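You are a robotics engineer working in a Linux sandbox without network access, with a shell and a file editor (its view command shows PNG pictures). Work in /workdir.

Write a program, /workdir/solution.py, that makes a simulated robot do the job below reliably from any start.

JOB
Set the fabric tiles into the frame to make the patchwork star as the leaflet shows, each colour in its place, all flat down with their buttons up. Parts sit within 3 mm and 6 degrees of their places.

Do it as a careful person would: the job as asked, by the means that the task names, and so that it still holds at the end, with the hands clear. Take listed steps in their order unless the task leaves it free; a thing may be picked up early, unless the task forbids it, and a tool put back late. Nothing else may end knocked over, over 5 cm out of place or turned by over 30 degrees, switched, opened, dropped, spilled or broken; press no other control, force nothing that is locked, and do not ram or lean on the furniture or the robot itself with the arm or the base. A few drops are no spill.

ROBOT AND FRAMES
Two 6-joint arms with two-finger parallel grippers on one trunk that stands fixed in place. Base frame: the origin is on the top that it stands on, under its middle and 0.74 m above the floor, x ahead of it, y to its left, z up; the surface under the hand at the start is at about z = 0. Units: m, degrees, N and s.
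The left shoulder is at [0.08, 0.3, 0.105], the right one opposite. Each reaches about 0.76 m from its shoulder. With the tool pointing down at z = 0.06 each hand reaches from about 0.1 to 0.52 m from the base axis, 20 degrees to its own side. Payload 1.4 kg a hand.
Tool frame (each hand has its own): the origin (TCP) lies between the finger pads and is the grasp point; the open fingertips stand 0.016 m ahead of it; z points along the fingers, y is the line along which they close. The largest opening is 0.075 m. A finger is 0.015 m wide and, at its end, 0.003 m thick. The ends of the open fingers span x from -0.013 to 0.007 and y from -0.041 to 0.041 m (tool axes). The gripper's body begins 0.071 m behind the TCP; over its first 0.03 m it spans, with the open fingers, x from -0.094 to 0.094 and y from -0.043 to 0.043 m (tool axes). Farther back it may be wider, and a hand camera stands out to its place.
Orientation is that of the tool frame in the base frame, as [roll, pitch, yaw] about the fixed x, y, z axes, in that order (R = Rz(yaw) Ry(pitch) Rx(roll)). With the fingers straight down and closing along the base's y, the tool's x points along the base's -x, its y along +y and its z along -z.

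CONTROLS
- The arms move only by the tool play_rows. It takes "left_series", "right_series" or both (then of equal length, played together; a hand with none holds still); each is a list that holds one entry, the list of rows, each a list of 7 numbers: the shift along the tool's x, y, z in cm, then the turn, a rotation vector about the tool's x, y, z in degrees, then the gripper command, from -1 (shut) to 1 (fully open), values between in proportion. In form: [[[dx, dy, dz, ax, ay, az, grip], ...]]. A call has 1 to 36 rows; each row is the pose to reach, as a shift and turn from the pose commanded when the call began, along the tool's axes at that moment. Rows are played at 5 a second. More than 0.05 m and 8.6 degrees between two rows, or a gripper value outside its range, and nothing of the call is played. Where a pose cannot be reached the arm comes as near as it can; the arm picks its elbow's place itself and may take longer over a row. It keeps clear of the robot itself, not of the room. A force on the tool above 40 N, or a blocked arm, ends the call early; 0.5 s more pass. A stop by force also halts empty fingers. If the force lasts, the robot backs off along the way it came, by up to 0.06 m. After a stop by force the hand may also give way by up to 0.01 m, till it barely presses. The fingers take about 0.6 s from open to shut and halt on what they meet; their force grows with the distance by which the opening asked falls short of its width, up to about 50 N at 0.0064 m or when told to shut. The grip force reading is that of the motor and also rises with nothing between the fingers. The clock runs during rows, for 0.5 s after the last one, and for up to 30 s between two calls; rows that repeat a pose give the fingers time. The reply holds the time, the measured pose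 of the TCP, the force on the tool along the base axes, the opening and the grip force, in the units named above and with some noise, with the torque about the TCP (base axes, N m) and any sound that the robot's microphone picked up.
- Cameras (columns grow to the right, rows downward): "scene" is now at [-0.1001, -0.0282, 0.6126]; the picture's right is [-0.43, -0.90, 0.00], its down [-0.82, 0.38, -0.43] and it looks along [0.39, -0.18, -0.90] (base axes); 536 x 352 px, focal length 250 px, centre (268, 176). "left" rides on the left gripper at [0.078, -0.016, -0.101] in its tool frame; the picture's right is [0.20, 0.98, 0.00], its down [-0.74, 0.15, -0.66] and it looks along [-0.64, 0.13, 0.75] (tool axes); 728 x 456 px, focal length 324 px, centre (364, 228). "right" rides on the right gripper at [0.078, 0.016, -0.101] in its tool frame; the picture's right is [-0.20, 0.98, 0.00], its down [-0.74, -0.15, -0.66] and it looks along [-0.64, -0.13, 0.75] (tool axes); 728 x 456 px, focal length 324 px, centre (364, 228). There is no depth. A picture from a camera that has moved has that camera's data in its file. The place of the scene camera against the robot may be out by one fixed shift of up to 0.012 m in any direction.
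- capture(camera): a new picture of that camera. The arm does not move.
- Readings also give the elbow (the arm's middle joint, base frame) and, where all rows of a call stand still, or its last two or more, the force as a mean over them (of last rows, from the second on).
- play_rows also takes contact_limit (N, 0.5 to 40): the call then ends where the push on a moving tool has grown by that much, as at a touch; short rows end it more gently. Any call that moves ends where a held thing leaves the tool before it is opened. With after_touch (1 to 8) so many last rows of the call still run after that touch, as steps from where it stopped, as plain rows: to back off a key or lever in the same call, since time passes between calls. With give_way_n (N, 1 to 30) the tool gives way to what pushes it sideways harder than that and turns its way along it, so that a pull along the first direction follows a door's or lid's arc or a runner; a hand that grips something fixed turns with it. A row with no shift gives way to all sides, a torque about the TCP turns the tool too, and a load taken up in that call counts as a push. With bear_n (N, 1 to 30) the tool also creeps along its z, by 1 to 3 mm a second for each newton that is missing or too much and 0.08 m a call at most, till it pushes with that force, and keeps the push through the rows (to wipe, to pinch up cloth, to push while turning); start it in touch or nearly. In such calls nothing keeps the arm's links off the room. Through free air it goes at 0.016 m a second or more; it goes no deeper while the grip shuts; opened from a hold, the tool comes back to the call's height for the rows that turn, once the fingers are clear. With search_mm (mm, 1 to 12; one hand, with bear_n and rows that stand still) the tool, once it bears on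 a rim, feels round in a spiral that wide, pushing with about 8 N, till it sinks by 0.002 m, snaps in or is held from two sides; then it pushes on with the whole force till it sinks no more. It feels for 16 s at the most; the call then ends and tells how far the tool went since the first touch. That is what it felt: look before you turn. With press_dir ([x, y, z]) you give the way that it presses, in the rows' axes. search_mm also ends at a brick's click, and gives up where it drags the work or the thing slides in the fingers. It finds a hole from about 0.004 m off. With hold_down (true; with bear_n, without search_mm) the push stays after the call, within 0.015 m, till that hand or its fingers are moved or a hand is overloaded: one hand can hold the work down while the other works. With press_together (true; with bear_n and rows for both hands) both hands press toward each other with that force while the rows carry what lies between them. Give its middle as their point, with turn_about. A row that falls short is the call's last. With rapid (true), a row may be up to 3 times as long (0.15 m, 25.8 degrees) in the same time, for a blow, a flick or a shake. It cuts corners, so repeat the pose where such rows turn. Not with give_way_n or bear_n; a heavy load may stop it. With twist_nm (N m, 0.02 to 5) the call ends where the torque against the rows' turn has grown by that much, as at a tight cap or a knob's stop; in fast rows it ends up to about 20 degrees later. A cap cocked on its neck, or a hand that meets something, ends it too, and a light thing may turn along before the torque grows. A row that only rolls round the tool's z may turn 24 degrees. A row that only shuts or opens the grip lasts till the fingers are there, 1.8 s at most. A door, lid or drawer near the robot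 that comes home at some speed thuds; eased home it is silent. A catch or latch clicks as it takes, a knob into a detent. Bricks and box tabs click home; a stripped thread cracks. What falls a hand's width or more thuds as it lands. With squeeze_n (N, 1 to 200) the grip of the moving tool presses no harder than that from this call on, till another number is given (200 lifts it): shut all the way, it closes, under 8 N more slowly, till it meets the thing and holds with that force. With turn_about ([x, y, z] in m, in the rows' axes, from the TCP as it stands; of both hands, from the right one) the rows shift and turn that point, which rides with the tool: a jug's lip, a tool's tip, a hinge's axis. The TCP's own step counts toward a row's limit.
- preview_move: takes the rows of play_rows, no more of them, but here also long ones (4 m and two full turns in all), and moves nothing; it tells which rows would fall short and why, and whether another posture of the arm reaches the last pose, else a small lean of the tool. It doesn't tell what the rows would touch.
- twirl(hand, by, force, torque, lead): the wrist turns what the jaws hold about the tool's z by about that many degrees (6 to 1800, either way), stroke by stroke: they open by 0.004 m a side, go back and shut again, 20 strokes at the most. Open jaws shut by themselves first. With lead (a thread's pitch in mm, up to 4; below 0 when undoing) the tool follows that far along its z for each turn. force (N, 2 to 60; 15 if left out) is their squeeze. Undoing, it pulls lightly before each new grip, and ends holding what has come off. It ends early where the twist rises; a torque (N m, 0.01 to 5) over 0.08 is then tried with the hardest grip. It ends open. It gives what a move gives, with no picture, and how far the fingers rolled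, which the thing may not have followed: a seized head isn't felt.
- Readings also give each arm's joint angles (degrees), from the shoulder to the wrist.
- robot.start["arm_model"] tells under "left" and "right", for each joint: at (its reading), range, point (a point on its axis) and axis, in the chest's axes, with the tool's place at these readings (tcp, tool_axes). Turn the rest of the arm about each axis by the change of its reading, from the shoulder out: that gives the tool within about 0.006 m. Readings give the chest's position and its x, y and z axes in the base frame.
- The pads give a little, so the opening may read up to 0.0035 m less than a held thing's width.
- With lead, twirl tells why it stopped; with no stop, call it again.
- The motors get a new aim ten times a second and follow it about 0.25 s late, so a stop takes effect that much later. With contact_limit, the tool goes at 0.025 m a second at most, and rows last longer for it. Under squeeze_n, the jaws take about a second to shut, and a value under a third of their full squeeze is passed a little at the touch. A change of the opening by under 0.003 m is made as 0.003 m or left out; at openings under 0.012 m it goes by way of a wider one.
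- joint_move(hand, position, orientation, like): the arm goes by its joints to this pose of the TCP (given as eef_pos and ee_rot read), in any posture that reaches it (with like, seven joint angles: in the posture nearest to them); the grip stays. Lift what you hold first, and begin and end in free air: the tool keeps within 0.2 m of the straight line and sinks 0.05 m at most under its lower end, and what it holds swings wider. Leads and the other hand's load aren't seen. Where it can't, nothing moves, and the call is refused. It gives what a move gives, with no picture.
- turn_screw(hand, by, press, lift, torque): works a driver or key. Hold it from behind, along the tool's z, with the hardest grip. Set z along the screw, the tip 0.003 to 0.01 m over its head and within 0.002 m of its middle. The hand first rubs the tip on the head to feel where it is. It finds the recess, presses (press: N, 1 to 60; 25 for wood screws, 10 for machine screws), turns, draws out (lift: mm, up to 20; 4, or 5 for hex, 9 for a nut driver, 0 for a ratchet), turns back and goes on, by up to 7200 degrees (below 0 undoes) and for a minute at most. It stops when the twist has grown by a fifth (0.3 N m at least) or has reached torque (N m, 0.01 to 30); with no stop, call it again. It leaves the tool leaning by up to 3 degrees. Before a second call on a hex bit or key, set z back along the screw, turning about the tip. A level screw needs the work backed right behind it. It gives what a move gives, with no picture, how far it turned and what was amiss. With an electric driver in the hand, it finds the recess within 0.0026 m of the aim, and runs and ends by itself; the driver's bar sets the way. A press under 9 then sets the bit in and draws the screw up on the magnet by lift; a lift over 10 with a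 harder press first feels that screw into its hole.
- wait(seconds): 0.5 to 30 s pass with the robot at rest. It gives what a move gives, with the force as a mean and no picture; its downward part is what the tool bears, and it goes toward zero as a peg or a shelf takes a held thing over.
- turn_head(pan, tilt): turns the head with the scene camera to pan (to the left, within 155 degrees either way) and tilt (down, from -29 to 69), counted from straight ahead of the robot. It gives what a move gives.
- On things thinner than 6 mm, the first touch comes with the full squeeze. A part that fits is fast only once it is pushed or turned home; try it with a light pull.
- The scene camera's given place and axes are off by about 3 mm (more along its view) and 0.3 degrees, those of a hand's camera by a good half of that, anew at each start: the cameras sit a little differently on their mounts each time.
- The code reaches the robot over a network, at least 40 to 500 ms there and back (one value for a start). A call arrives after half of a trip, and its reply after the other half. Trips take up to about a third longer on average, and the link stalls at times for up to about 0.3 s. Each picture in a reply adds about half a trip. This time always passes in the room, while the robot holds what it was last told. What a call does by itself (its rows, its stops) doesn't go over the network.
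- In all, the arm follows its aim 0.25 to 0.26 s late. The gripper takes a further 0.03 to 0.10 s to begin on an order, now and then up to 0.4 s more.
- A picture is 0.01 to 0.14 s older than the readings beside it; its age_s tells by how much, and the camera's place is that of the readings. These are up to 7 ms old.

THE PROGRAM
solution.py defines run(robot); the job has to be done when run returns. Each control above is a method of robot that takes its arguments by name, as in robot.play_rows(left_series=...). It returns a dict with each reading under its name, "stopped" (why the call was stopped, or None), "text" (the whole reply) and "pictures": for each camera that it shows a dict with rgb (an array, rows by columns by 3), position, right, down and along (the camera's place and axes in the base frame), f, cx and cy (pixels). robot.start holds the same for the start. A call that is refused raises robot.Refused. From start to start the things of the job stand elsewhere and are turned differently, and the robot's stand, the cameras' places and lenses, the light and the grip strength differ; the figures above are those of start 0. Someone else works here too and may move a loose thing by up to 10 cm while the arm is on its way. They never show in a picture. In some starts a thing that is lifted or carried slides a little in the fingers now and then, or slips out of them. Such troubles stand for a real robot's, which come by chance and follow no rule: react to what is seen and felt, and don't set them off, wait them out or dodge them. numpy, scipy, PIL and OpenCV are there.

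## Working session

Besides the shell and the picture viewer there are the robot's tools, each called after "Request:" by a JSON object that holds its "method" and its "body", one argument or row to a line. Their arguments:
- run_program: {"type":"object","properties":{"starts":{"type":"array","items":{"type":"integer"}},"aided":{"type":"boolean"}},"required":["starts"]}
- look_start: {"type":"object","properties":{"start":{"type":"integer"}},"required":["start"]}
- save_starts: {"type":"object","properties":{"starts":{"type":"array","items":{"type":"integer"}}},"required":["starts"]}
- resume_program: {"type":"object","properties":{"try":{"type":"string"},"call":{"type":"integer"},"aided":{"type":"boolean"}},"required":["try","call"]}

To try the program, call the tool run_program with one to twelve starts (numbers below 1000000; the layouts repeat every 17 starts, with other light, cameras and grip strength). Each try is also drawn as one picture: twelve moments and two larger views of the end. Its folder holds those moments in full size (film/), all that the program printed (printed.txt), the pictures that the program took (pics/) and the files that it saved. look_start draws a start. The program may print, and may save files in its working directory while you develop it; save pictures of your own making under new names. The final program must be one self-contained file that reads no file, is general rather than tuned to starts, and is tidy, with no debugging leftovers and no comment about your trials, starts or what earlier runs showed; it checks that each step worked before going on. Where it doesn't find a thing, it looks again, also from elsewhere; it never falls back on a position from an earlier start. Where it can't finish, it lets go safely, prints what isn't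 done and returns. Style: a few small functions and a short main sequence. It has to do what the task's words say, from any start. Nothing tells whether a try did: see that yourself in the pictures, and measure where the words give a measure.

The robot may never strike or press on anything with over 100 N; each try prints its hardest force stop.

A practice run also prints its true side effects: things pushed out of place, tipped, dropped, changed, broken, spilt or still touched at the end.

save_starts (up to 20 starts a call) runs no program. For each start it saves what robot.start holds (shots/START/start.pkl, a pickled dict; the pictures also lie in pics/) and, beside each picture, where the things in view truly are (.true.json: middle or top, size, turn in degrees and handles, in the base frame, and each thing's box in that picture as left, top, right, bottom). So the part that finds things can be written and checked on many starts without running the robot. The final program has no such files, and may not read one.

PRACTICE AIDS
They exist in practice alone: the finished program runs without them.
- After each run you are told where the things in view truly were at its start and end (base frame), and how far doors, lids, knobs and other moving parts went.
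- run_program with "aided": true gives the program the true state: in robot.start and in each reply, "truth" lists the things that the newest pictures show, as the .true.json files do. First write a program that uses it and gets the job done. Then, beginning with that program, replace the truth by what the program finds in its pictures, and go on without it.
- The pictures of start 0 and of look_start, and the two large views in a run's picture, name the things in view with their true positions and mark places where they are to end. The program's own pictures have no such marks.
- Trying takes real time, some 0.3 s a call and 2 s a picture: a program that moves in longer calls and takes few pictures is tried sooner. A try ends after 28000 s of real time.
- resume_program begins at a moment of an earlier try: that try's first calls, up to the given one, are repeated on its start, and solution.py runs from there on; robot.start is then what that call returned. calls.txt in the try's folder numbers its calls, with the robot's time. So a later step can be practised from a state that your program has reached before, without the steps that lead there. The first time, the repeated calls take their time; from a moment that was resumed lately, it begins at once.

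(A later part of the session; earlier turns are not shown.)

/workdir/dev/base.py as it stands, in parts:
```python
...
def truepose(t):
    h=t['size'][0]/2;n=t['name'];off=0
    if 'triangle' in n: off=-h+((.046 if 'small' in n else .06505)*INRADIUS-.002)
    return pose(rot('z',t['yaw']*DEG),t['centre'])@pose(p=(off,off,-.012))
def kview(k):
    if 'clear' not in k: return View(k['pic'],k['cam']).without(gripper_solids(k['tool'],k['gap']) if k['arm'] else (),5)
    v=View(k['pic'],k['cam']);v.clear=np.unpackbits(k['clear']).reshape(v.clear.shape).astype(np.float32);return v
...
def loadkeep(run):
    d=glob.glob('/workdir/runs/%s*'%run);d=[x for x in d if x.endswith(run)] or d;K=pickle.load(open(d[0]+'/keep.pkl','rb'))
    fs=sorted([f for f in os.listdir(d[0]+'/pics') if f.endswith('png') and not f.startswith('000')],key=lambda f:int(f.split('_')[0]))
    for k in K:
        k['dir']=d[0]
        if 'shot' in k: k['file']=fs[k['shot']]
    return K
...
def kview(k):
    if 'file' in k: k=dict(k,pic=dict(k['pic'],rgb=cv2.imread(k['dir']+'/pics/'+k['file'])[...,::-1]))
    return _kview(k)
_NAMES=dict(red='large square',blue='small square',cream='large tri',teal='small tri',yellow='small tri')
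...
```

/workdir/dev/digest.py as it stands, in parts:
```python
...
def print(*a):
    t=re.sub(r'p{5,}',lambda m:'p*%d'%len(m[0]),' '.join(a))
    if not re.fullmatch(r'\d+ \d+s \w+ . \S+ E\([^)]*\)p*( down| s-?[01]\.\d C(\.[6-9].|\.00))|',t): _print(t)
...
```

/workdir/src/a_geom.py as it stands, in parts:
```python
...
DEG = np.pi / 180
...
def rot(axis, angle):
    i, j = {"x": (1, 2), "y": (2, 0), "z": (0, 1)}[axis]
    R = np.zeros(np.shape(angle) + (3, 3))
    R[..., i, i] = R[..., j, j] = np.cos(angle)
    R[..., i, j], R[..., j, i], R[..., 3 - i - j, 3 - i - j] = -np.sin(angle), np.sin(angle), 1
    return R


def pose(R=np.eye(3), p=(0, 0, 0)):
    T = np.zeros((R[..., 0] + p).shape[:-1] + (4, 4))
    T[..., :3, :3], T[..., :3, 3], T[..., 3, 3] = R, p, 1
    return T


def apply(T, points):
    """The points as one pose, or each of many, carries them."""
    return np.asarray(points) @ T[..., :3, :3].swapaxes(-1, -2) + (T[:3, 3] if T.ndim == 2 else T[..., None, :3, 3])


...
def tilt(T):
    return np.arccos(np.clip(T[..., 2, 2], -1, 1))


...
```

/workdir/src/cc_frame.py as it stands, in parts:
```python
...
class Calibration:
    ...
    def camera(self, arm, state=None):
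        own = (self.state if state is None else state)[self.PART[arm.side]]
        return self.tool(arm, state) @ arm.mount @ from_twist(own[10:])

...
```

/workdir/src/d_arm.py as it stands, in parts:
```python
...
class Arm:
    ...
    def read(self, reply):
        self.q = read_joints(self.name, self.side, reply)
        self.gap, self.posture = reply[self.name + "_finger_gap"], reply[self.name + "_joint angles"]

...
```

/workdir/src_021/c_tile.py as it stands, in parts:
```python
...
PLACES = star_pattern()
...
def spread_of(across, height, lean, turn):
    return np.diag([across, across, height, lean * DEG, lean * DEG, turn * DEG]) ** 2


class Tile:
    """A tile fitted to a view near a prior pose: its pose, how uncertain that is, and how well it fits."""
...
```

```bash
cd /workdir && cat dev/base.py dev/fset.py dev/spy.py dev/show.py dev/final.py dev/edit.py; head -24 runs/022_start32/debug.txt | cut -c1-200
```

```text
import glob,pickle,time,sys
for _f in sorted(glob.glob('/workdir/src/*.py')): exec(compile(open(_f).read(),_f,'exec'))
np.set_printoptions(precision=2,suppress=True,linewidth=170)
class A0: pass
def debug(*a): pass
def keep(*a,**k): pass
def fake(l,mount=None):
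    a=A0();a.name=l['arm'];a.side=1 if a.name=='left' else -1
    r=l['r'] if 'r' in l else l['rs'][2]
    a.q=read_joints(a.name,a.side,r);a.aim=inverse(a.side,l['cmd']);a.gap=r[a.name+'_finger_gap']
    a.mount=mount if mount is not None else inv(forward(a.side,a.q))@camera_pose(l['pic'])
    return a
def mm(T): v=twist(T);return np.r_[v[:3]*1000,v[3:]/DEG]
def dots(im,uv,col,k=1,r=1):
    for u in np.reshape(uv,(-1,2)):
        if abs(u).max()<3000: cv2.circle(im,tuple(np.int32(((u+.5)*k-.5)*16)),int(16*r),col,-1,cv2.LINE_AA,4)
def sheet(ims,n,fn='v/a.png'):
    ims=list(ims)
    while len(ims)%n: ims.append(np.zeros_like(ims[0]))
    cv2.imwrite(fn,np.vstack([np.hstack(ims[i:i+n]) for i in range(0,len(ims),n)]))
def truepose(t):
    h=t['size'][0]/2;n=t['name'];off=0
    if 'triangle' in n: off=-h+((.046 if 'small' in n else .06505)*INRADIUS-.002)
    return pose(rot('z',t['yaw']*DEG),t['centre'])@pose(p=(off,off,-.012))
def kview(k):
    if 'clear' not in k: return View(k['pic'],k['cam']).without(gripper_solids(k['tool'],k['gap']) if k['arm'] else (),5)
    v=View(k['pic'],k['cam']);v.clear=np.unpackbits(k['clear']).reshape(v.clear.shape).astype(np.float32);return v
def overlay(v,col,T,half=70,size=390,F=None,txt='',gamma=.75):
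    c=v.project(apply(T,SHAPES[col].middle));z=size/(2*half)
    M=np.array([[z,0,(half-c[0])*z],[0,z,(half-c[1])*z]])
    im=cv2.warpAffine((255*(v.rgb[...,::-1]/255)**gamma).astype(np.uint8),M,(size,size),flags=cv2.INTER_CUBIC)
    d=lambda P,col:dots(im,v.project(P)*z+M[:,2],col,1,.9)
    for a,b in ((SHAPES[col],BUTTON),(BUTTON,SHAPES[col])):
        P,n,cr,up=visible_edges(v,T,a,b);d(apply(T,P[~cr]),(255,255,255));d(apply(T,P[cr]),(255,0,255))
    if F is not None: d(apply(F,FRAME_POINTS),(0,255,0))
    cv2.putText(im,txt,(3,14),0,.45,(0,255,255),1);return im
import os
if os.path.exists('/workdir/v/a.png'): os.remove('/workdir/v/a.png')
def loadkeep(run):
    d=glob.glob('/workdir/runs/%s*'%run);d=[x for x in d if x.endswith(run)] or d;K=pickle.load(open(d[0]+'/keep.pkl','rb'))
    fs=sorted([f for f in os.listdir(d[0]+'/pics') if f.endswith('png') and not f.startswith('000')],key=lambda f:int(f.split('_')[0]))
    for k in K:
        k['dir']=d[0]
        if 'shot' in k: k['file']=fs[k['shot']]
    return K
_kview=kview
def kview(k):
    if 'file' in k: k=dict(k,pic=dict(k['pic'],rgb=cv2.imread(k['dir']+'/pics/'+k['file'])[...,::-1]))
    return _kview(k)
_NAMES=dict(red='large square',blue='small square',cream='large tri',teal='small tri',yellow='small tri')
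def true_in_view(k,v,T=None):
    """true tile pose in the view's (calibrated) axes, by way of the frame"""
    T=k['T'] if T is None else T
    fs=[t for t in k['truth'] or [] if 'frame' in t['name']];ts=[t for t in k['truth'] or [] if t['name'].startswith(_NAMES[k['col']])]
    if not fs or not ts: return None
    v=v.without([apply(T,SHAPES[k['col']].hull)],4)
    F,_,fits=fit_frame(v,[],k['F'],spread_of(.0015,.0015,.5,.5))
    y=fs[0]['yaw']*DEG;y+=np.pi/2*round((np.arctan2(F[1,0],F[0,0])-y)/(np.pi/2))
    G=F@inv(pose(rot('z',y),[*fs[0]['centre'][:2],0]))
    t=min(ts,key=lambda t:norm((G@truepose(t)-T)[:3,3]));X=G@truepose(t)
    X=min((X@s for s in SHAPES[k['col']].turns),key=lambda X:norm(X-T))
    return (X,t['tilt']) if norm((X-T)[:3,3])<.015 else None
exec(open('/workdir/dev/base.py').read())
def seated_at(K,n):
    s={}
    for k in K:
        if k['tag']=='check' and k['n']<=n: s[(k['col'],tuple(k['S'][:2,3].round(3)))]=(k['col'],k['S'])
    return list(s.values())
def fview(k):
    v=kview(k)
    return v.without([apply(k['T'],SHAPES[k['col']].hull)],4) if k['tag']=='over' else v
if __name__=='__main__' and 'make' in sys.argv:
    out=[];rs=np.random.default_rng(0)
    for run in sorted(glob.glob('/workdir/runs/01[89]_*')):
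        K=loadkeep(run.split('/')[-1])
        ks=[k for k in K if k['tag'] in('over','check')]
        for k in ks: k['seated']=seated_at(K,k['n']);k.pop('truth')
        w=np.array([(1+3*(len(k['seated'])>11))*(2 if k['tag']=='over' else 1) for k in ks],float)
        for i in rs.choice(len(ks),12,False,w/w.sum()):
            k=ks[i];T,_,fits=fit_frame(fview(k),k['seated'],k['F'],spread_of(.0015,.0015,.4,.4))
            if fits.mean()>.6: k['ref']=T;k['share']=fits.mean();out.append(k)
            else: print(run,k['n'],fits.mean())
    pickle.dump(out,open('/workdir/dev/FS.pkl','wb'));print(len(out),np.percentile([k['share'] for k in out],[5,25,50]))
import pickle as _pickle, os as _os
np.set_printoptions(precision=2,suppress=True,linewidth=200)
_LOG=open('debug.txt','w');_KEEP=[];_ST=dict(n=0,clock=0,truth=None,ids={},shots=0)
_REC=[]
def debug(*a): print('[%d %.0f]'%(_ST['n'],_ST['clock']),*a,file=_LOG,flush=True)
def mm(T): v=twist(T);return np.r_[v[:3]*1000,v[3:]/DEG]
def keep(tag,view,**kw):
    _KEEP.append(dict(tag=tag,n=_ST['n'],shot=_ST['ids'][view.rgb[::40,::40].astype(np.uint8).tobytes()],pic=dict(f=view.focal,cx=view.centre[0]+.5,cy=view.centre[1]+.5),cam=view.camera.copy(),clear=np.packbits(view.clear>0),truth=_ST['truth'],**kw))
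def truepose(t):
    h=t['size'][0]/2;n=t['name'];off=0
    if 'triangle' in n: off=-h+((.046 if 'small' in n else .06505)*INRADIUS-.002)
    return pose(rot('z',t['yaw']*DEG),t['centre'])@pose(p=(off,off,-.012))
_NAMES=dict(red='large square',blue='small square',cream='large tri',teal='small tri',yellow='small tri')
def true_miss(T,col):
    ts=[t for t in _ST['truth'] or [] if t['name'].startswith(_NAMES[col])]
    if not ts: return ''
    t=min(ts,key=lambda t:norm(t['centre']-T[:3,3]));X=truepose(t);sym=360/len(SHAPES[col].turns)
    return 'vs true %s yaw %.0f tilt %.0f/%d'%((T-X)[:3,3].round(4)*1000,(np.arctan2(T[1,0],T[0,0])/DEG-t['yaw']+sym/2)%sym-sym/2,tilt(T)/DEG,t['tilt'])
def true_seat(F,S,col):
    fs=[t for t in _ST['truth'] or [] if 'frame' in t['name']]
    if not fs: return ''
    y=fs[0]['yaw']*DEG;y+=np.pi/2*round((np.arctan2(F[1,0],F[0,0])-y)/(np.pi/2))
    return true_miss(pose(rot('z',y),[*fs[0]['centre'][:2],0])@S,col)+' F%s %s'%(fs[0]['centre'][:2],fs[0]['yaw'])
class Spy:
    def __init__(s,r): s.r=r;s.start=r.start;s.Refused=r.Refused;_ST['truth']=r.start.get('truth')
    def __getattr__(s,k):
        def f(**kw):
            if _ST['clock']>2400 or _os.path.exists('/workdir/STOP'): raise RuntimeError('cut')
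            try: o=getattr(s.r,k)(**kw)
            except s.Refused as e: debug('REFUSED',k,e);raise
            _ST['n']+=1;_ST['clock']=o.get('clock',_ST['clock'])
            if k=='preview_move':
                if 'every row' not in o['text']: debug('preview',o['text'][:150])
                return o
            _ST['last']=o
            if k=='capture': _ST['ids'][o['pictures'][kw['camera']]['rgb'][::40,::40].tobytes()]=_ST['shots'];_ST['shots']+=1
            if 'truth' in o: _ST['truth']=o['truth']
            x=[l for l in o['text'].split('\n') if not l.startswith(('clock','left_','right_','chest','head pan','taken','stops so')) and 'joints allow' not in l]
            if x or o.get('stopped'): debug('TEXT',k,x)
            return o
        return f
_run=run
def run(robot):
    try: _run(Spy(robot))
    finally: _pickle.dump(_KEEP,open('keep.pkl','wb'));_pickle.dump(_REC,open('rec.pkl','wb'))
_play=Arm.play
def _logged(self,aims,**o):
    before=(self.aim,self.q)
    try: _play(self,aims,**o)
    finally: _REC.append((_ST['n'],self.side,before,np.array(aims),self.q))
Arm.play=_logged
exec(open('/workdir/dev/base.py').read())
# show.py run tags|n,n,n [half] [size] [cols]
K=loadkeep(sys.argv[1]);sel=sys.argv[2].split(',');half=int(sys.argv[3]) if len(sys.argv)>3 else 75;size=int(sys.argv[4]) if len(sys.argv)>4 else 310
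ims=[]
for k in K:
    if k['tag'] in sel or str(k['n']) in sel:
        v=kview(k);txt='%s %d %s'%(k['tag'],k['n'],k.get('col',''))
        if half and 'T' in k: ims.append(overlay(v,k['col'],k['T'],half*(2 if k['col']=='red' else 1),size,k.get('F'),txt))
        elif not half:
            im=np.ascontiguousarray((v.rgb[...,::-1]*(.6+.4*v.clear[...,None])).astype(np.uint8))
            if 'T' in k: dots(im,v.project(apply(k['T'],SHAPES[k['col']].hull)),(255,0,255),1,1.5)
            if 'F' in k: dots(im,v.project(apply(k['F'],FRAME_POINTS)),(0,255,0))
            im=cv2.resize(im,(size,size*456//728),interpolation=cv2.INTER_AREA);cv2.putText(im,txt,(3,14),0,.45,(0,255,255),1);ims.append(im)
n=min(len(ims),1560//size);sheet(ims[:n*(3 if half else 4)],n)
import glob,re,ast
src=''.join(open(f).read() for f in sorted(glob.glob('/workdir/src/*.py')))
lines=[l for l in src.split('\n') if not re.match(r'\s*(debug\(|keep\(|for view in views: keep\(|global _)',l)]
out=re.sub(r'\n{4,}','\n\n\n','\n'.join(lines)).rstrip('\n')+'\n'
ast.parse(out)
for w in ('debug','keep(','_ST[','true_miss','true_seat','mm(','truth'):
    assert w not in out,w
open('/workdir/solution.py','w').write(out)
print(len(out.split('\n')),'lines, longest',max(map(len,out.split('\n'))))
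def edit(fn,*pairs):
    s=open('/workdir/src/'+fn).read()
    for a,b in pairs:
        assert s.count(a)==1,(fn,a,s.count(a))
        s=s.replace(a,b)
    open('/workdir/src/'+fn,'w').write(s)
def swap(fn,start,end,new):
    s=open('/workdir/src/'+fn).read();i=s.index(start);j=s.index(end,i) if end else len(s)
    open('/workdir/src/'+fn,'w').write(s[:i]+new+s[j:])
[6 10] spot_frame [ 0.33 -0.21  0.02] 0.549349
[10 15] frame 0.97 of 319, 0.78 [-11.89   3.51   4.31  -0.41  -2.58   3.19] 
[13 19] frame 0.96 of 315, 0.77 [ 3.8   3.57  1.21 -0.23 -0.15  0.09] 
[16 23] frame 0.99 of 321, 0.68 [-0.96  0.25  1.5   0.15 -0.   -0.02] 
[19 28] frame 0.97 of 304, 0.77 [-0.11 -0.09 -0.36  0.36  0.12 -0.01] 
[22 31] frame 0.98 of 325, 0.85 [ 0.76  1.43 -1.41  0.13 -0.33  0.11] 
[25 37] align [-0.69  0.99 -0.86  0.33 -0.15 -0.64] [ 0.68  0.64  0.49 -0.32 -0.75  0.61]
[26 40] touch 24.9 got 21.1 [ 0.61  0.68 -3.84  0.25 -0.12 -0.71] [0.4, -1.1, 5.8]
[29 42] frame 0.96 of 289, 0.72 [-1.68  0.1   0.39  0.04 -0.2  -0.03] 
[29 42] GAUGE right 2.72 [-0.06 -1.52  1.97]
[34 51] frame 0.94 of 278, 0.61 [12.93 12.33 -2.75  0.2   1.56  3.19] 
[37 54] frame 0.98 of 287, 0.60 [ 1.6  -1.27 -2.63  0.68 -0.16 -0.44] 
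[40 58] frame 0.92 of 255, 0.41 [-2.07 -0.87 -1.23  0.34  0.18 -0.01] 
[43 63] frame 0.95 of 348, 0.66 [-1.84 -1.93  1.56 -0.13 -0.1  -0.21] 
[46 65] frame 0.90 of 337, 0.71 [-0.79  0.27 -0.22  0.03  0.07 -0.01] 
[46 65] spot_frame [ 0.47 -0.21  0.02] 0.3298919
[52 75] frame 0.15 of 325, 0.20 [ -3.9  -13.13  -0.89  -0.06   0.14  -1.86] 
[52 75] frame 0.21 of 334, 0.30 [-26.47 -13.48  -0.74   0.22  -0.11  -2.67] WIDE
[56 80] spot_frame [ 0.33 -0.22  0.09] 0.53575563
[60 85] frame 0.97 of 322, 0.78 [-18.41  -0.35  -0.3   -0.06  -0.    -5.  ] 
[63 90] frame 0.94 of 310, 0.68 [ 0.07 -0.32  0.44  0.18  0.06 -0.18] 
[66 94] frame 0.99 of 306, 0.67 [ 0.5  -0.28  0.39  0.04  0.05 -0.22] 
[69 98] frame 0.98 of 327, 0.74 [-0.31 -0.17 -0.32  0.01  0.12  0.07] 
[72 101] frame 0.98 of 343, 0.81 [-0.43 -0.   -0.08  0.14 -0.03  0.09] 
```

```bash
cd /workdir && cat > dev/chk.py <<'EOF'
exec(open('/workdir/dev/base.py').read())
def tv(k):
    v=kview(k);v.colours;v.camera=inv(k['F'])@v.camera;return v
def truth_of(k):
    fs=[t for t in k['truth'] or [] if 'frame' in t['name']];F=k['F']
    if not fs: return None
    y=fs[0]['yaw']*DEG;y+=np.pi/2*round((np.arctan2(F[1,0],F[0,0])-y)/(np.pi/2))
    G=inv(pose(rot('z',y),[*fs[0]['centre'][:2],0]))
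    ts=[t for t in k['truth'] if t['name'].startswith(_NAMES[k['col']])]
    if not ts: return None
    t=min(ts,key=lambda t:norm((G@truepose(t)-k['S'])[:3,3]))
    return (t['centre'][2],t['tilt']) if norm((G@truepose(t)-k['S'])[:3,3])<.015 else None
def off(t,S):
    c=t.shape.hull;return norm(apply(inv(S)@t.pose@t.shape.turns,c)-c,axis=2).max(1).min()*1000
def rise(t,S): return apply(inv(S)@t.pose,t.shape.corners[:len(t.shape.corners)//2])[:,2]*1000
if __name__=='__main__' and len(sys.argv)==1:
  for run in ('022_start39','022_start37'):
    K=[k for k in loadkeep(run) if k['tag']=='check']
    for i in range(0,len(K),3):
        ks=K[i:i+3];vs=[tv(k) for k in ks];col,S=ks[0]['col'],ks[0]['S']
        s=''
        for v in vs:
            t=Tile(v,col,S,spread_of(.003,.0003,5,5));s+=' | %4.1f t%2.0f s%.2f'%(off(t,S),tilt(t.pose)/DEG,t.share)
        for a,b in ((0,1),(0,2)):
            t=Tile(vs[a],col,S,spread_of(.003,.003,5,5));t=Tile(vs[b],col,t.pose,t.spread+spread_of(.0003,.0003,.3,.3))
            r=rise(t,S);s+=' || %4.1f t%2.0f z%4.1f max%4.1f s%.2f'%(off(t,S),tilt(t.pose)/DEG,(t.pose-S)[2,3]*1000,r.max(),t.share)
        print(run[-2:],'%-6s'%col,str(next((x for x in map(truth_of,ks) if x),None)).ljust(12),s,flush=True)
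EOF
OMP_NUM_THREADS=1 timeout 550 python3 dev/chk.py
```

```text
39 red    (0.022, 0)    |  2.4 t 2 s0.85 |  2.3 t 2 s0.88 |  1.8 t 1 s0.76 ||  2.4 t 1 z 0.7 max 1.8 s0.87 ||  1.7 t 1 z 0.9 max 1.5 s0.73
39 teal   (0.025, 11)   |  4.9 t 9 s0.77 |  4.9 t 9 s0.82 |  6.9 t 8 s0.85 ||  7.4 t10 z 4.1 max 6.3 s0.85 ||  7.6 t11 z 4.4 max 6.6 s0.92
39 teal   (0.022, 0)    |  1.7 t 2 s0.97 |  1.3 t 1 s0.92 |  1.2 t 1 s0.95 ||  1.0 t 0 z 0.7 max 0.8 s0.95 ||  1.0 t 0 z 0.3 max 0.5 s0.93
39 teal   (0.022, 0)    |  2.1 t 4 s0.98 |  0.8 t 1 s0.93 |  1.4 t 2 s0.93 ||  0.7 t 1 z-0.1 max 0.1 s0.83 ||  1.2 t 2 z 0.4 max 1.1 s0.94
39 teal   (0.022, 0)    |  1.5 t 1 s0.84 |  3.9 t 6 s0.80 |  1.1 t 1 s1.00 ||  1.7 t 2 z 0.0 max 0.6 s0.79 ||  1.2 t 1 z 0.2 max 0.9 s0.98
39 yellow (0.022, 0)    |  1.2 t 2 s0.93 |  2.0 t 3 s0.62 |  1.6 t 3 s0.83 ||  1.3 t 1 z-0.4 max-0.0 s0.62 ||  0.6 t 0 z 0.3 max 0.4 s0.66
39 yellow (0.022, 0)    |  1.9 t 3 s0.87 |  1.4 t 2 s0.98 |  0.8 t 0 s0.88 ||  3.6 t 6 z-0.0 max 1.5 s0.73 ||  0.7 t 1 z 0.3 max 0.6 s0.84
39 yellow (0.022, 0)    |  1.4 t 2 s0.87 |  2.0 t 3 s0.92 |  1.3 t 2 s0.96 ||  2.0 t 3 z-0.4 max 0.5 s0.92 ||  1.8 t 3 z 0.4 max 1.5 s0.75
39 yellow (0.022, 0)    |  2.9 t 3 s0.94 |  2.1 t 3 s0.87 |  2.0 t 2 s0.85 ||  2.5 t 3 z-0.5 max 0.3 s0.90 ||  1.7 t 0 z 0.4 max 0.4 s0.75
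39 cream  (0.025, 7)    |  3.2 t 4 s0.91 |  3.8 t 4 s0.81 |  8.0 t 8 s0.75 ||  7.6 t 6 z 4.3 max 6.3 s0.86 ||  7.5 t 6 z 4.4 max 6.3 s0.87
39 cream  (0.022, 0)    |  1.6 t 1 s0.96 |  1.3 t 0 s0.82 |  3.2 t 3 s0.74 ||  1.2 t 0 z-0.0 max 0.2 s0.70 ||  1.3 t 1 z 0.2 max 0.8 s0.78
39 cream  (0.022, 0)    |  2.5 t 2 s0.74 |  1.1 t 1 s0.72 |  2.6 t 3 s0.90 ||  1.1 t 0 z 0.4 max 0.5 s0.69 ||  1.0 t 0 z 0.2 max 0.3 s0.89
39 cream  (0.022, 0)    |  2.1 t 3 s0.94 |  0.9 t 1 s0.68 |  2.5 t 3 s0.64 ||  0.9 t 1 z 0.0 max 0.5 s0.64 ||  1.3 t 1 z 0.3 max 0.8 s0.66
39 blue   (0.022, 0)    |  0.9 t 1 s0.77 |  1.3 t 2 s0.82 |  1.2 t 1 s0.91 ||  1.4 t 2 z-0.2 max 0.7 s0.84 ||  1.1 t 0 z 0.4 max 0.5 s0.91
39 blue   (0.022, 0)    |  2.0 t 2 s0.71 |  1.7 t 2 s0.98 |  1.1 t 2 s0.78 ||  2.4 t 2 z-0.6 max 0.4 s0.98 ||  1.0 t 1 z-0.1 max 0.3 s0.76
39 blue   (0.022, 0)    |  1.0 t 1 s0.76 |  1.5 t 2 s0.89 |  1.9 t 2 s1.00 ||  1.4 t 2 z-0.2 max 0.7 s0.88 ||  1.6 t 1 z 0.8 max 1.4 s0.98
39 blue   None          |  1.5 t 2 s1.00 |  1.0 t 1 s0.80 |  0.7 t 1 s0.76 ||  1.0 t 1 z 0.2 max 0.7 s0.80 ||  0.6 t 1 z-0.0 max 0.2 s0.76
37 red    (0.022, 0)    |  2.4 t 2 s0.89 |  1.1 t 1 s0.85 |  1.4 t 1 s0.80 ||  1.5 t 1 z-0.3 max 0.8 s0.91 ||  1.4 t 1 z 0.7 max 1.3 s0.79
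37 teal   (0.022, 0)    |  1.5 t 2 s0.87 |  2.4 t 3 s1.00 |  1.7 t 1 s0.87 ||  2.2 t 3 z 0.3 max 1.0 s0.98 ||  1.6 t 2 z 0.5 max 1.0 s0.94
37 teal   (0.022, 0)    |  2.2 t 3 s0.98 |  1.0 t 2 s0.98 |  1.7 t 3 s0.93 ||  1.0 t 1 z 0.3 max 0.9 s0.92 ||  1.5 t 2 z 0.4 max 1.4 s0.85
37 teal   (0.022, 0)    |  1.9 t 4 s0.94 |  1.2 t 1 s0.87 |  2.3 t 3 s0.80 ||  1.3 t 1 z-0.2 max 0.1 s0.84 ||  1.2 t 1 z 0.2 max 0.6 s0.70
37 teal   (0.022, 0)    |  0.8 t 0 s0.84 |  2.5 t 3 s0.72 |  1.8 t 2 s0.95 ||  0.7 t 1 z-0.3 max 0.1 s0.79 ||  1.8 t 2 z 0.3 max 1.2 s0.93
37 yellow (0.022, 0)    |  2.7 t 5 s0.80 |  1.7 t 2 s0.98 |  2.1 t 3 s0.97 ||  2.0 t 2 z 0.9 max 1.9 s0.96 ||  2.4 t 4 z 0.5 max 2.1 s0.83
37 yellow (0.022, 0)    |  1.3 t 2 s0.95 |  1.2 t 2 s0.95 |  1.1 t 1 s0.67 ||  1.6 t 2 z 0.4 max 1.5 s0.94 ||  1.3 t 1 z-0.4 max-0.1 s0.70
37 yellow (0.027, 14)   |  4.6 t11 s0.77 |  5.7 t12 s0.86 |  7.4 t 9 s0.85 ||  7.7 t13 z 3.5 max 6.5 s0.90 ||  7.7 t14 z 3.5 max 6.3 s0.66
37 yellow (0.022, 0)    |  1.2 t 2 s0.80 |  0.8 t 2 s0.92 |  2.4 t 4 s0.92 ||  1.0 t 0 z 0.2 max 0.3 s0.81 ||  0.8 t 1 z 0.3 max 0.8 s0.70
37 cream  (0.022, 0)    |  2.4 t 2 s0.92 |  2.3 t 2 s0.99 |  0.8 t 1 s1.00 ||  2.1 t 2 z-0.2 max 0.9 s0.99 ||  0.8 t 0 z 0.0 max 0.2 s1.00
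37 cream  (0.022, 0)    |  1.0 t 2 s0.76 |  1.5 t 1 s0.78 |  2.1 t 2 s0.91 ||  1.3 t 1 z 0.4 max 1.0 s0.79 ||  1.2 t 0 z 0.2 max 0.4 s0.86
37 cream  (0.022, 0)    |  1.3 t 2 s0.71 |  1.5 t 1 s0.77 |  2.8 t 2 s0.75 ||  1.7 t 1 z 0.2 max 0.6 s0.78 ||  1.7 t 1 z 0.2 max 0.5 s0.59
37 cream  (0.022, 0)    |  3.0 t 3 s0.67 |  1.3 t 1 s0.87 |  2.8 t 3 s0.92 ||  1.3 t 1 z-0.4 max 0.3 s0.86 ||  1.0 t 1 z 0.1 max 0.8 s0.87
37 blue   (0.025, 9)    |  3.7 t 7 s0.75 |  5.3 t 8 s0.76 |  7.3 t10 s0.83 ||  6.6 t 8 z 2.7 max 6.0 s0.87 ||  7.4 t 9 z 3.1 max 6.6 s0.92
37 blue   (0.022, 0)    |  1.8 t 3 s0.98 |  1.4 t 2 s0.89 |  0.4 t 0 s0.84 ||  1.3 t 2 z 0.3 max 1.2 s0.86 ||  1.1 t 1 z 0.6 max 1.1 s0.89
37 blue   None          |  3.2 t 7 s0.86 |  4.4 t 7 s0.82 |  6.3 t 9 s0.89 ||  6.2 t 7 z 2.7 max 5.8 s0.83 ||  7.2 t 9 z 3.2 max 6.7 s0.86
37 blue   (0.022, 0)    |  1.9 t 2 s0.89 |  1.7 t 2 s0.97 |  0.8 t 1 s0.95 ||  2.0 t 2 z-0.3 max 0.7 s0.97 ||  0.9 t 1 z 0.1 max 0.5 s0.96
```

```bash
cd /workdir; cat > dev/chk2.py <<'EOF'
import sys;sys.argv.append('x')
exec(open('/workdir/dev/chk.py').read())
for run in ('022_start39','022_start37'):
    ks=[k for k in loadkeep(run) if k['tag']=='inspect'][:3];vs=[tv(k) for k in ks]
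    print([v.camera[:3,3].round(2) for v in vs])
    for col in PLACES:
      for S in PLACES[col]:
        s=''
        for seq in ((0,2),(0,1),(0,1,2)):
            t=Tile(vs[seq[0]],col,S,spread_of(.003,.003,5,5));c=[t.cover];sh=[t.share]
            for b in seq[1:]: t=Tile(vs[b],col,t.pose,t.spread+spread_of(.0003,.0003,.3,.3));c.append(t.cover);sh.append(t.share)
            s+=' || %4.1f t%2.0f s%.2f c%.2f'%(off(t,S),tilt(t.pose)/DEG,min(sh),min(c))
        print(run[-2:],'%-6s'%col,str(truth_of(dict(ks[1],col=col,S=S))).ljust(12),s,flush=True)
EOF
OMP_NUM_THREADS=1 timeout 550 python3 dev/chk2.py
```

```text
[array([0.06, 0.04, 0.24]), array([-0.09,  0.08,  0.23]), array([-0.06, -0.11,  0.23])]
39 red    (0.022, 0)    ||  2.5 t 1 s0.67 c0.77 ||  5.1 t 2 s0.71 c0.72 ||  2.9 t 1 s0.71 c0.72
39 teal   (0.022, 0)    ||  1.6 t 1 s0.80 c0.40 ||  1.4 t 1 s0.67 c0.23 ||  1.6 t 2 s0.67 c0.23
39 teal   (0.025, 11)   ||  7.5 t 9 s0.40 c0.11 ||  7.9 t10 s0.77 c0.61 ||  8.2 t10 s0.40 c0.11
39 teal   (0.022, 0)    ||  2.3 t 3 s0.00 c0.02 ||  3.0 t 4 s0.00 c0.02 ||  1.8 t 1 s0.00 c0.02
39 teal   (0.022, 0)    ||  1.7 t 2 s0.98 c0.37 ||  2.9 t 4 s0.85 c0.31 ||  1.4 t 2 s0.85 c0.31
39 yellow (0.022, 0)    ||  2.7 t 2 s0.81 c0.57 ||  2.8 t 3 s0.72 c0.16 ||  2.7 t 2 s0.72 c0.16
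39 yellow (0.022, 0)    ||  4.4 t 2 s0.00 c-0.00 ||  3.1 t 2 s0.66 c0.33 ||  3.1 t 2 s0.00 c-0.00
39 yellow (0.022, 0)    ||  3.1 t 3 s0.82 c0.43 ||  4.3 t 6 s0.65 c0.41 ||  3.6 t 6 s0.65 c0.41
39 yellow None          ||  1.7 t 1 s0.67 c0.39 ||  4.2 t 4 s0.67 c0.39 ||  1.5 t 1 s0.67 c0.39
39 cream  (0.022, 0)    ||  1.6 t 2 s0.72 c0.50 ||  1.7 t 2 s0.49 c0.22 ||  1.5 t 1 s0.49 c0.22
39 cream  (0.022, 0)    ||  1.3 t 1 s0.65 c0.27 ||  2.0 t 2 s0.76 c0.65 ||  1.6 t 1 s0.63 c0.27
39 cream  (0.022, 0)    ||  2.1 t 1 s0.89 c0.44 ||  2.8 t 2 s0.77 c0.37 ||  2.3 t 1 s0.77 c0.37
39 cream  (0.025, 7)    ||  6.7 t 5 s0.97 c0.15 ||  5.6 t 6 s0.79 c0.15 ||  7.2 t 5 s0.79 c0.15
39 blue   None          ||  4.4 t 5 s0.81 c0.22 ||  1.3 t 2 s0.77 c0.23 ||  0.8 t 1 s0.35 c0.22
39 blue   (0.022, 0)    ||  1.0 t 1 s0.75 c0.36 ||  1.5 t 2 s0.76 c0.36 ||  1.2 t 1 s0.74 c0.36
39 blue   (0.022, 0)    ||  4.1 t 3 s0.73 c0.26 ||  1.0 t 1 s0.64 c0.26 ||  2.7 t 1 s0.64 c0.26
39 blue   (0.022, 0)    ||  1.0 t 2 s0.85 c0.73 ||  2.7 t 1 s0.00 c-0.00 ||  1.0 t 2 s0.00 c-0.00
[array([0.07, 0.09, 0.23]), array([-0.09,  0.07,  0.23]), array([-0.04, -0.11,  0.22])]
37 red    (0.022, 0)    ||  2.8 t 1 s0.72 c0.78 ||  2.7 t 1 s0.72 c0.78 ||  2.1 t 0 s0.72 c0.78
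37 teal   (0.022, 0)    ||  0.6 t 1 s0.85 c0.50 ||  1.8 t 1 s0.70 c0.05 ||  0.8 t 1 s0.70 c0.05
37 teal   (0.022, 0)    ||  3.6 t 2 s0.64 c0.19 ||  1.6 t 2 s0.95 c0.56 ||  1.8 t 2 s0.42 c0.22
37 teal   (0.022, 0)    ||  1.1 t 2 s0.88 c0.36 ||  1.5 t 2 s0.88 c0.36 ||  1.0 t 0 s0.88 c0.36
37 teal   (0.022, 0)    ||  1.3 t 2 s0.97 c0.06 ||  1.3 t 1 s0.86 c0.06 ||  1.5 t 2 s0.86 c0.06
37 yellow (0.027, 14)   ||  6.4 t12 s0.65 c0.49 ||  6.6 t11 s0.88 c0.11 ||  6.0 t12 s0.63 c0.11
37 yellow None          ||  4.9 t 3 s0.00 c-0.00 ||  1.8 t 2 s0.80 c0.53 ||  1.8 t 2 s0.00 c0.00
37 yellow (0.022, 0)    ||  1.3 t 2 s0.85 c0.48 ||  1.4 t 1 s0.60 c0.51 ||  1.4 t 2 s0.60 c0.48
37 yellow (0.022, 0)    ||  4.0 t 3 s0.81 c0.11 ||  2.2 t 3 s0.79 c0.11 ||  3.1 t 3 s0.72 c0.11
37 cream  (0.022, 0)    ||  1.3 t 1 s0.66 c0.43 ||  1.4 t 2 s0.83 c0.25 ||  1.4 t 1 s0.67 c0.25
37 cream  (0.022, 0)    ||  4.4 t 4 s0.77 c0.26 ||  2.3 t 2 s0.79 c0.71 ||  2.2 t 2 s0.77 c0.26
37 cream  (0.022, 0)    ||  1.6 t 2 s0.80 c0.48 ||  3.5 t 3 s0.80 c0.48 ||  2.2 t 1 s0.80 c0.48
37 cream  (0.022, 0)    ||  2.5 t 4 s0.80 c0.28 ||  6.5 t 6 s0.68 c0.28 ||  2.3 t 3 s0.68 c0.28
37 blue   (0.025, 9)    ||  7.3 t 7 s0.64 c0.28 ||  7.1 t 8 s0.89 c0.45 ||  6.6 t 7 s0.60 c0.28
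37 blue   (0.022, 0)    ||  1.1 t 1 s0.73 c0.26 ||  1.4 t 2 s0.84 c0.43 ||  1.1 t 2 s0.70 c0.26
37 blue   (0.022, 0)    ||  4.6 t 1 s0.00 c0.04 ||  2.3 t 1 s0.00 c0.04 ||  1.4 t 2 s0.00 c0.04
37 blue   None          ||  6.6 t 7 s0.80 c0.54 ||  6.7 t 9 s0.55 c0.06 ||  6.6 t 7 s0.55 c0.06
```

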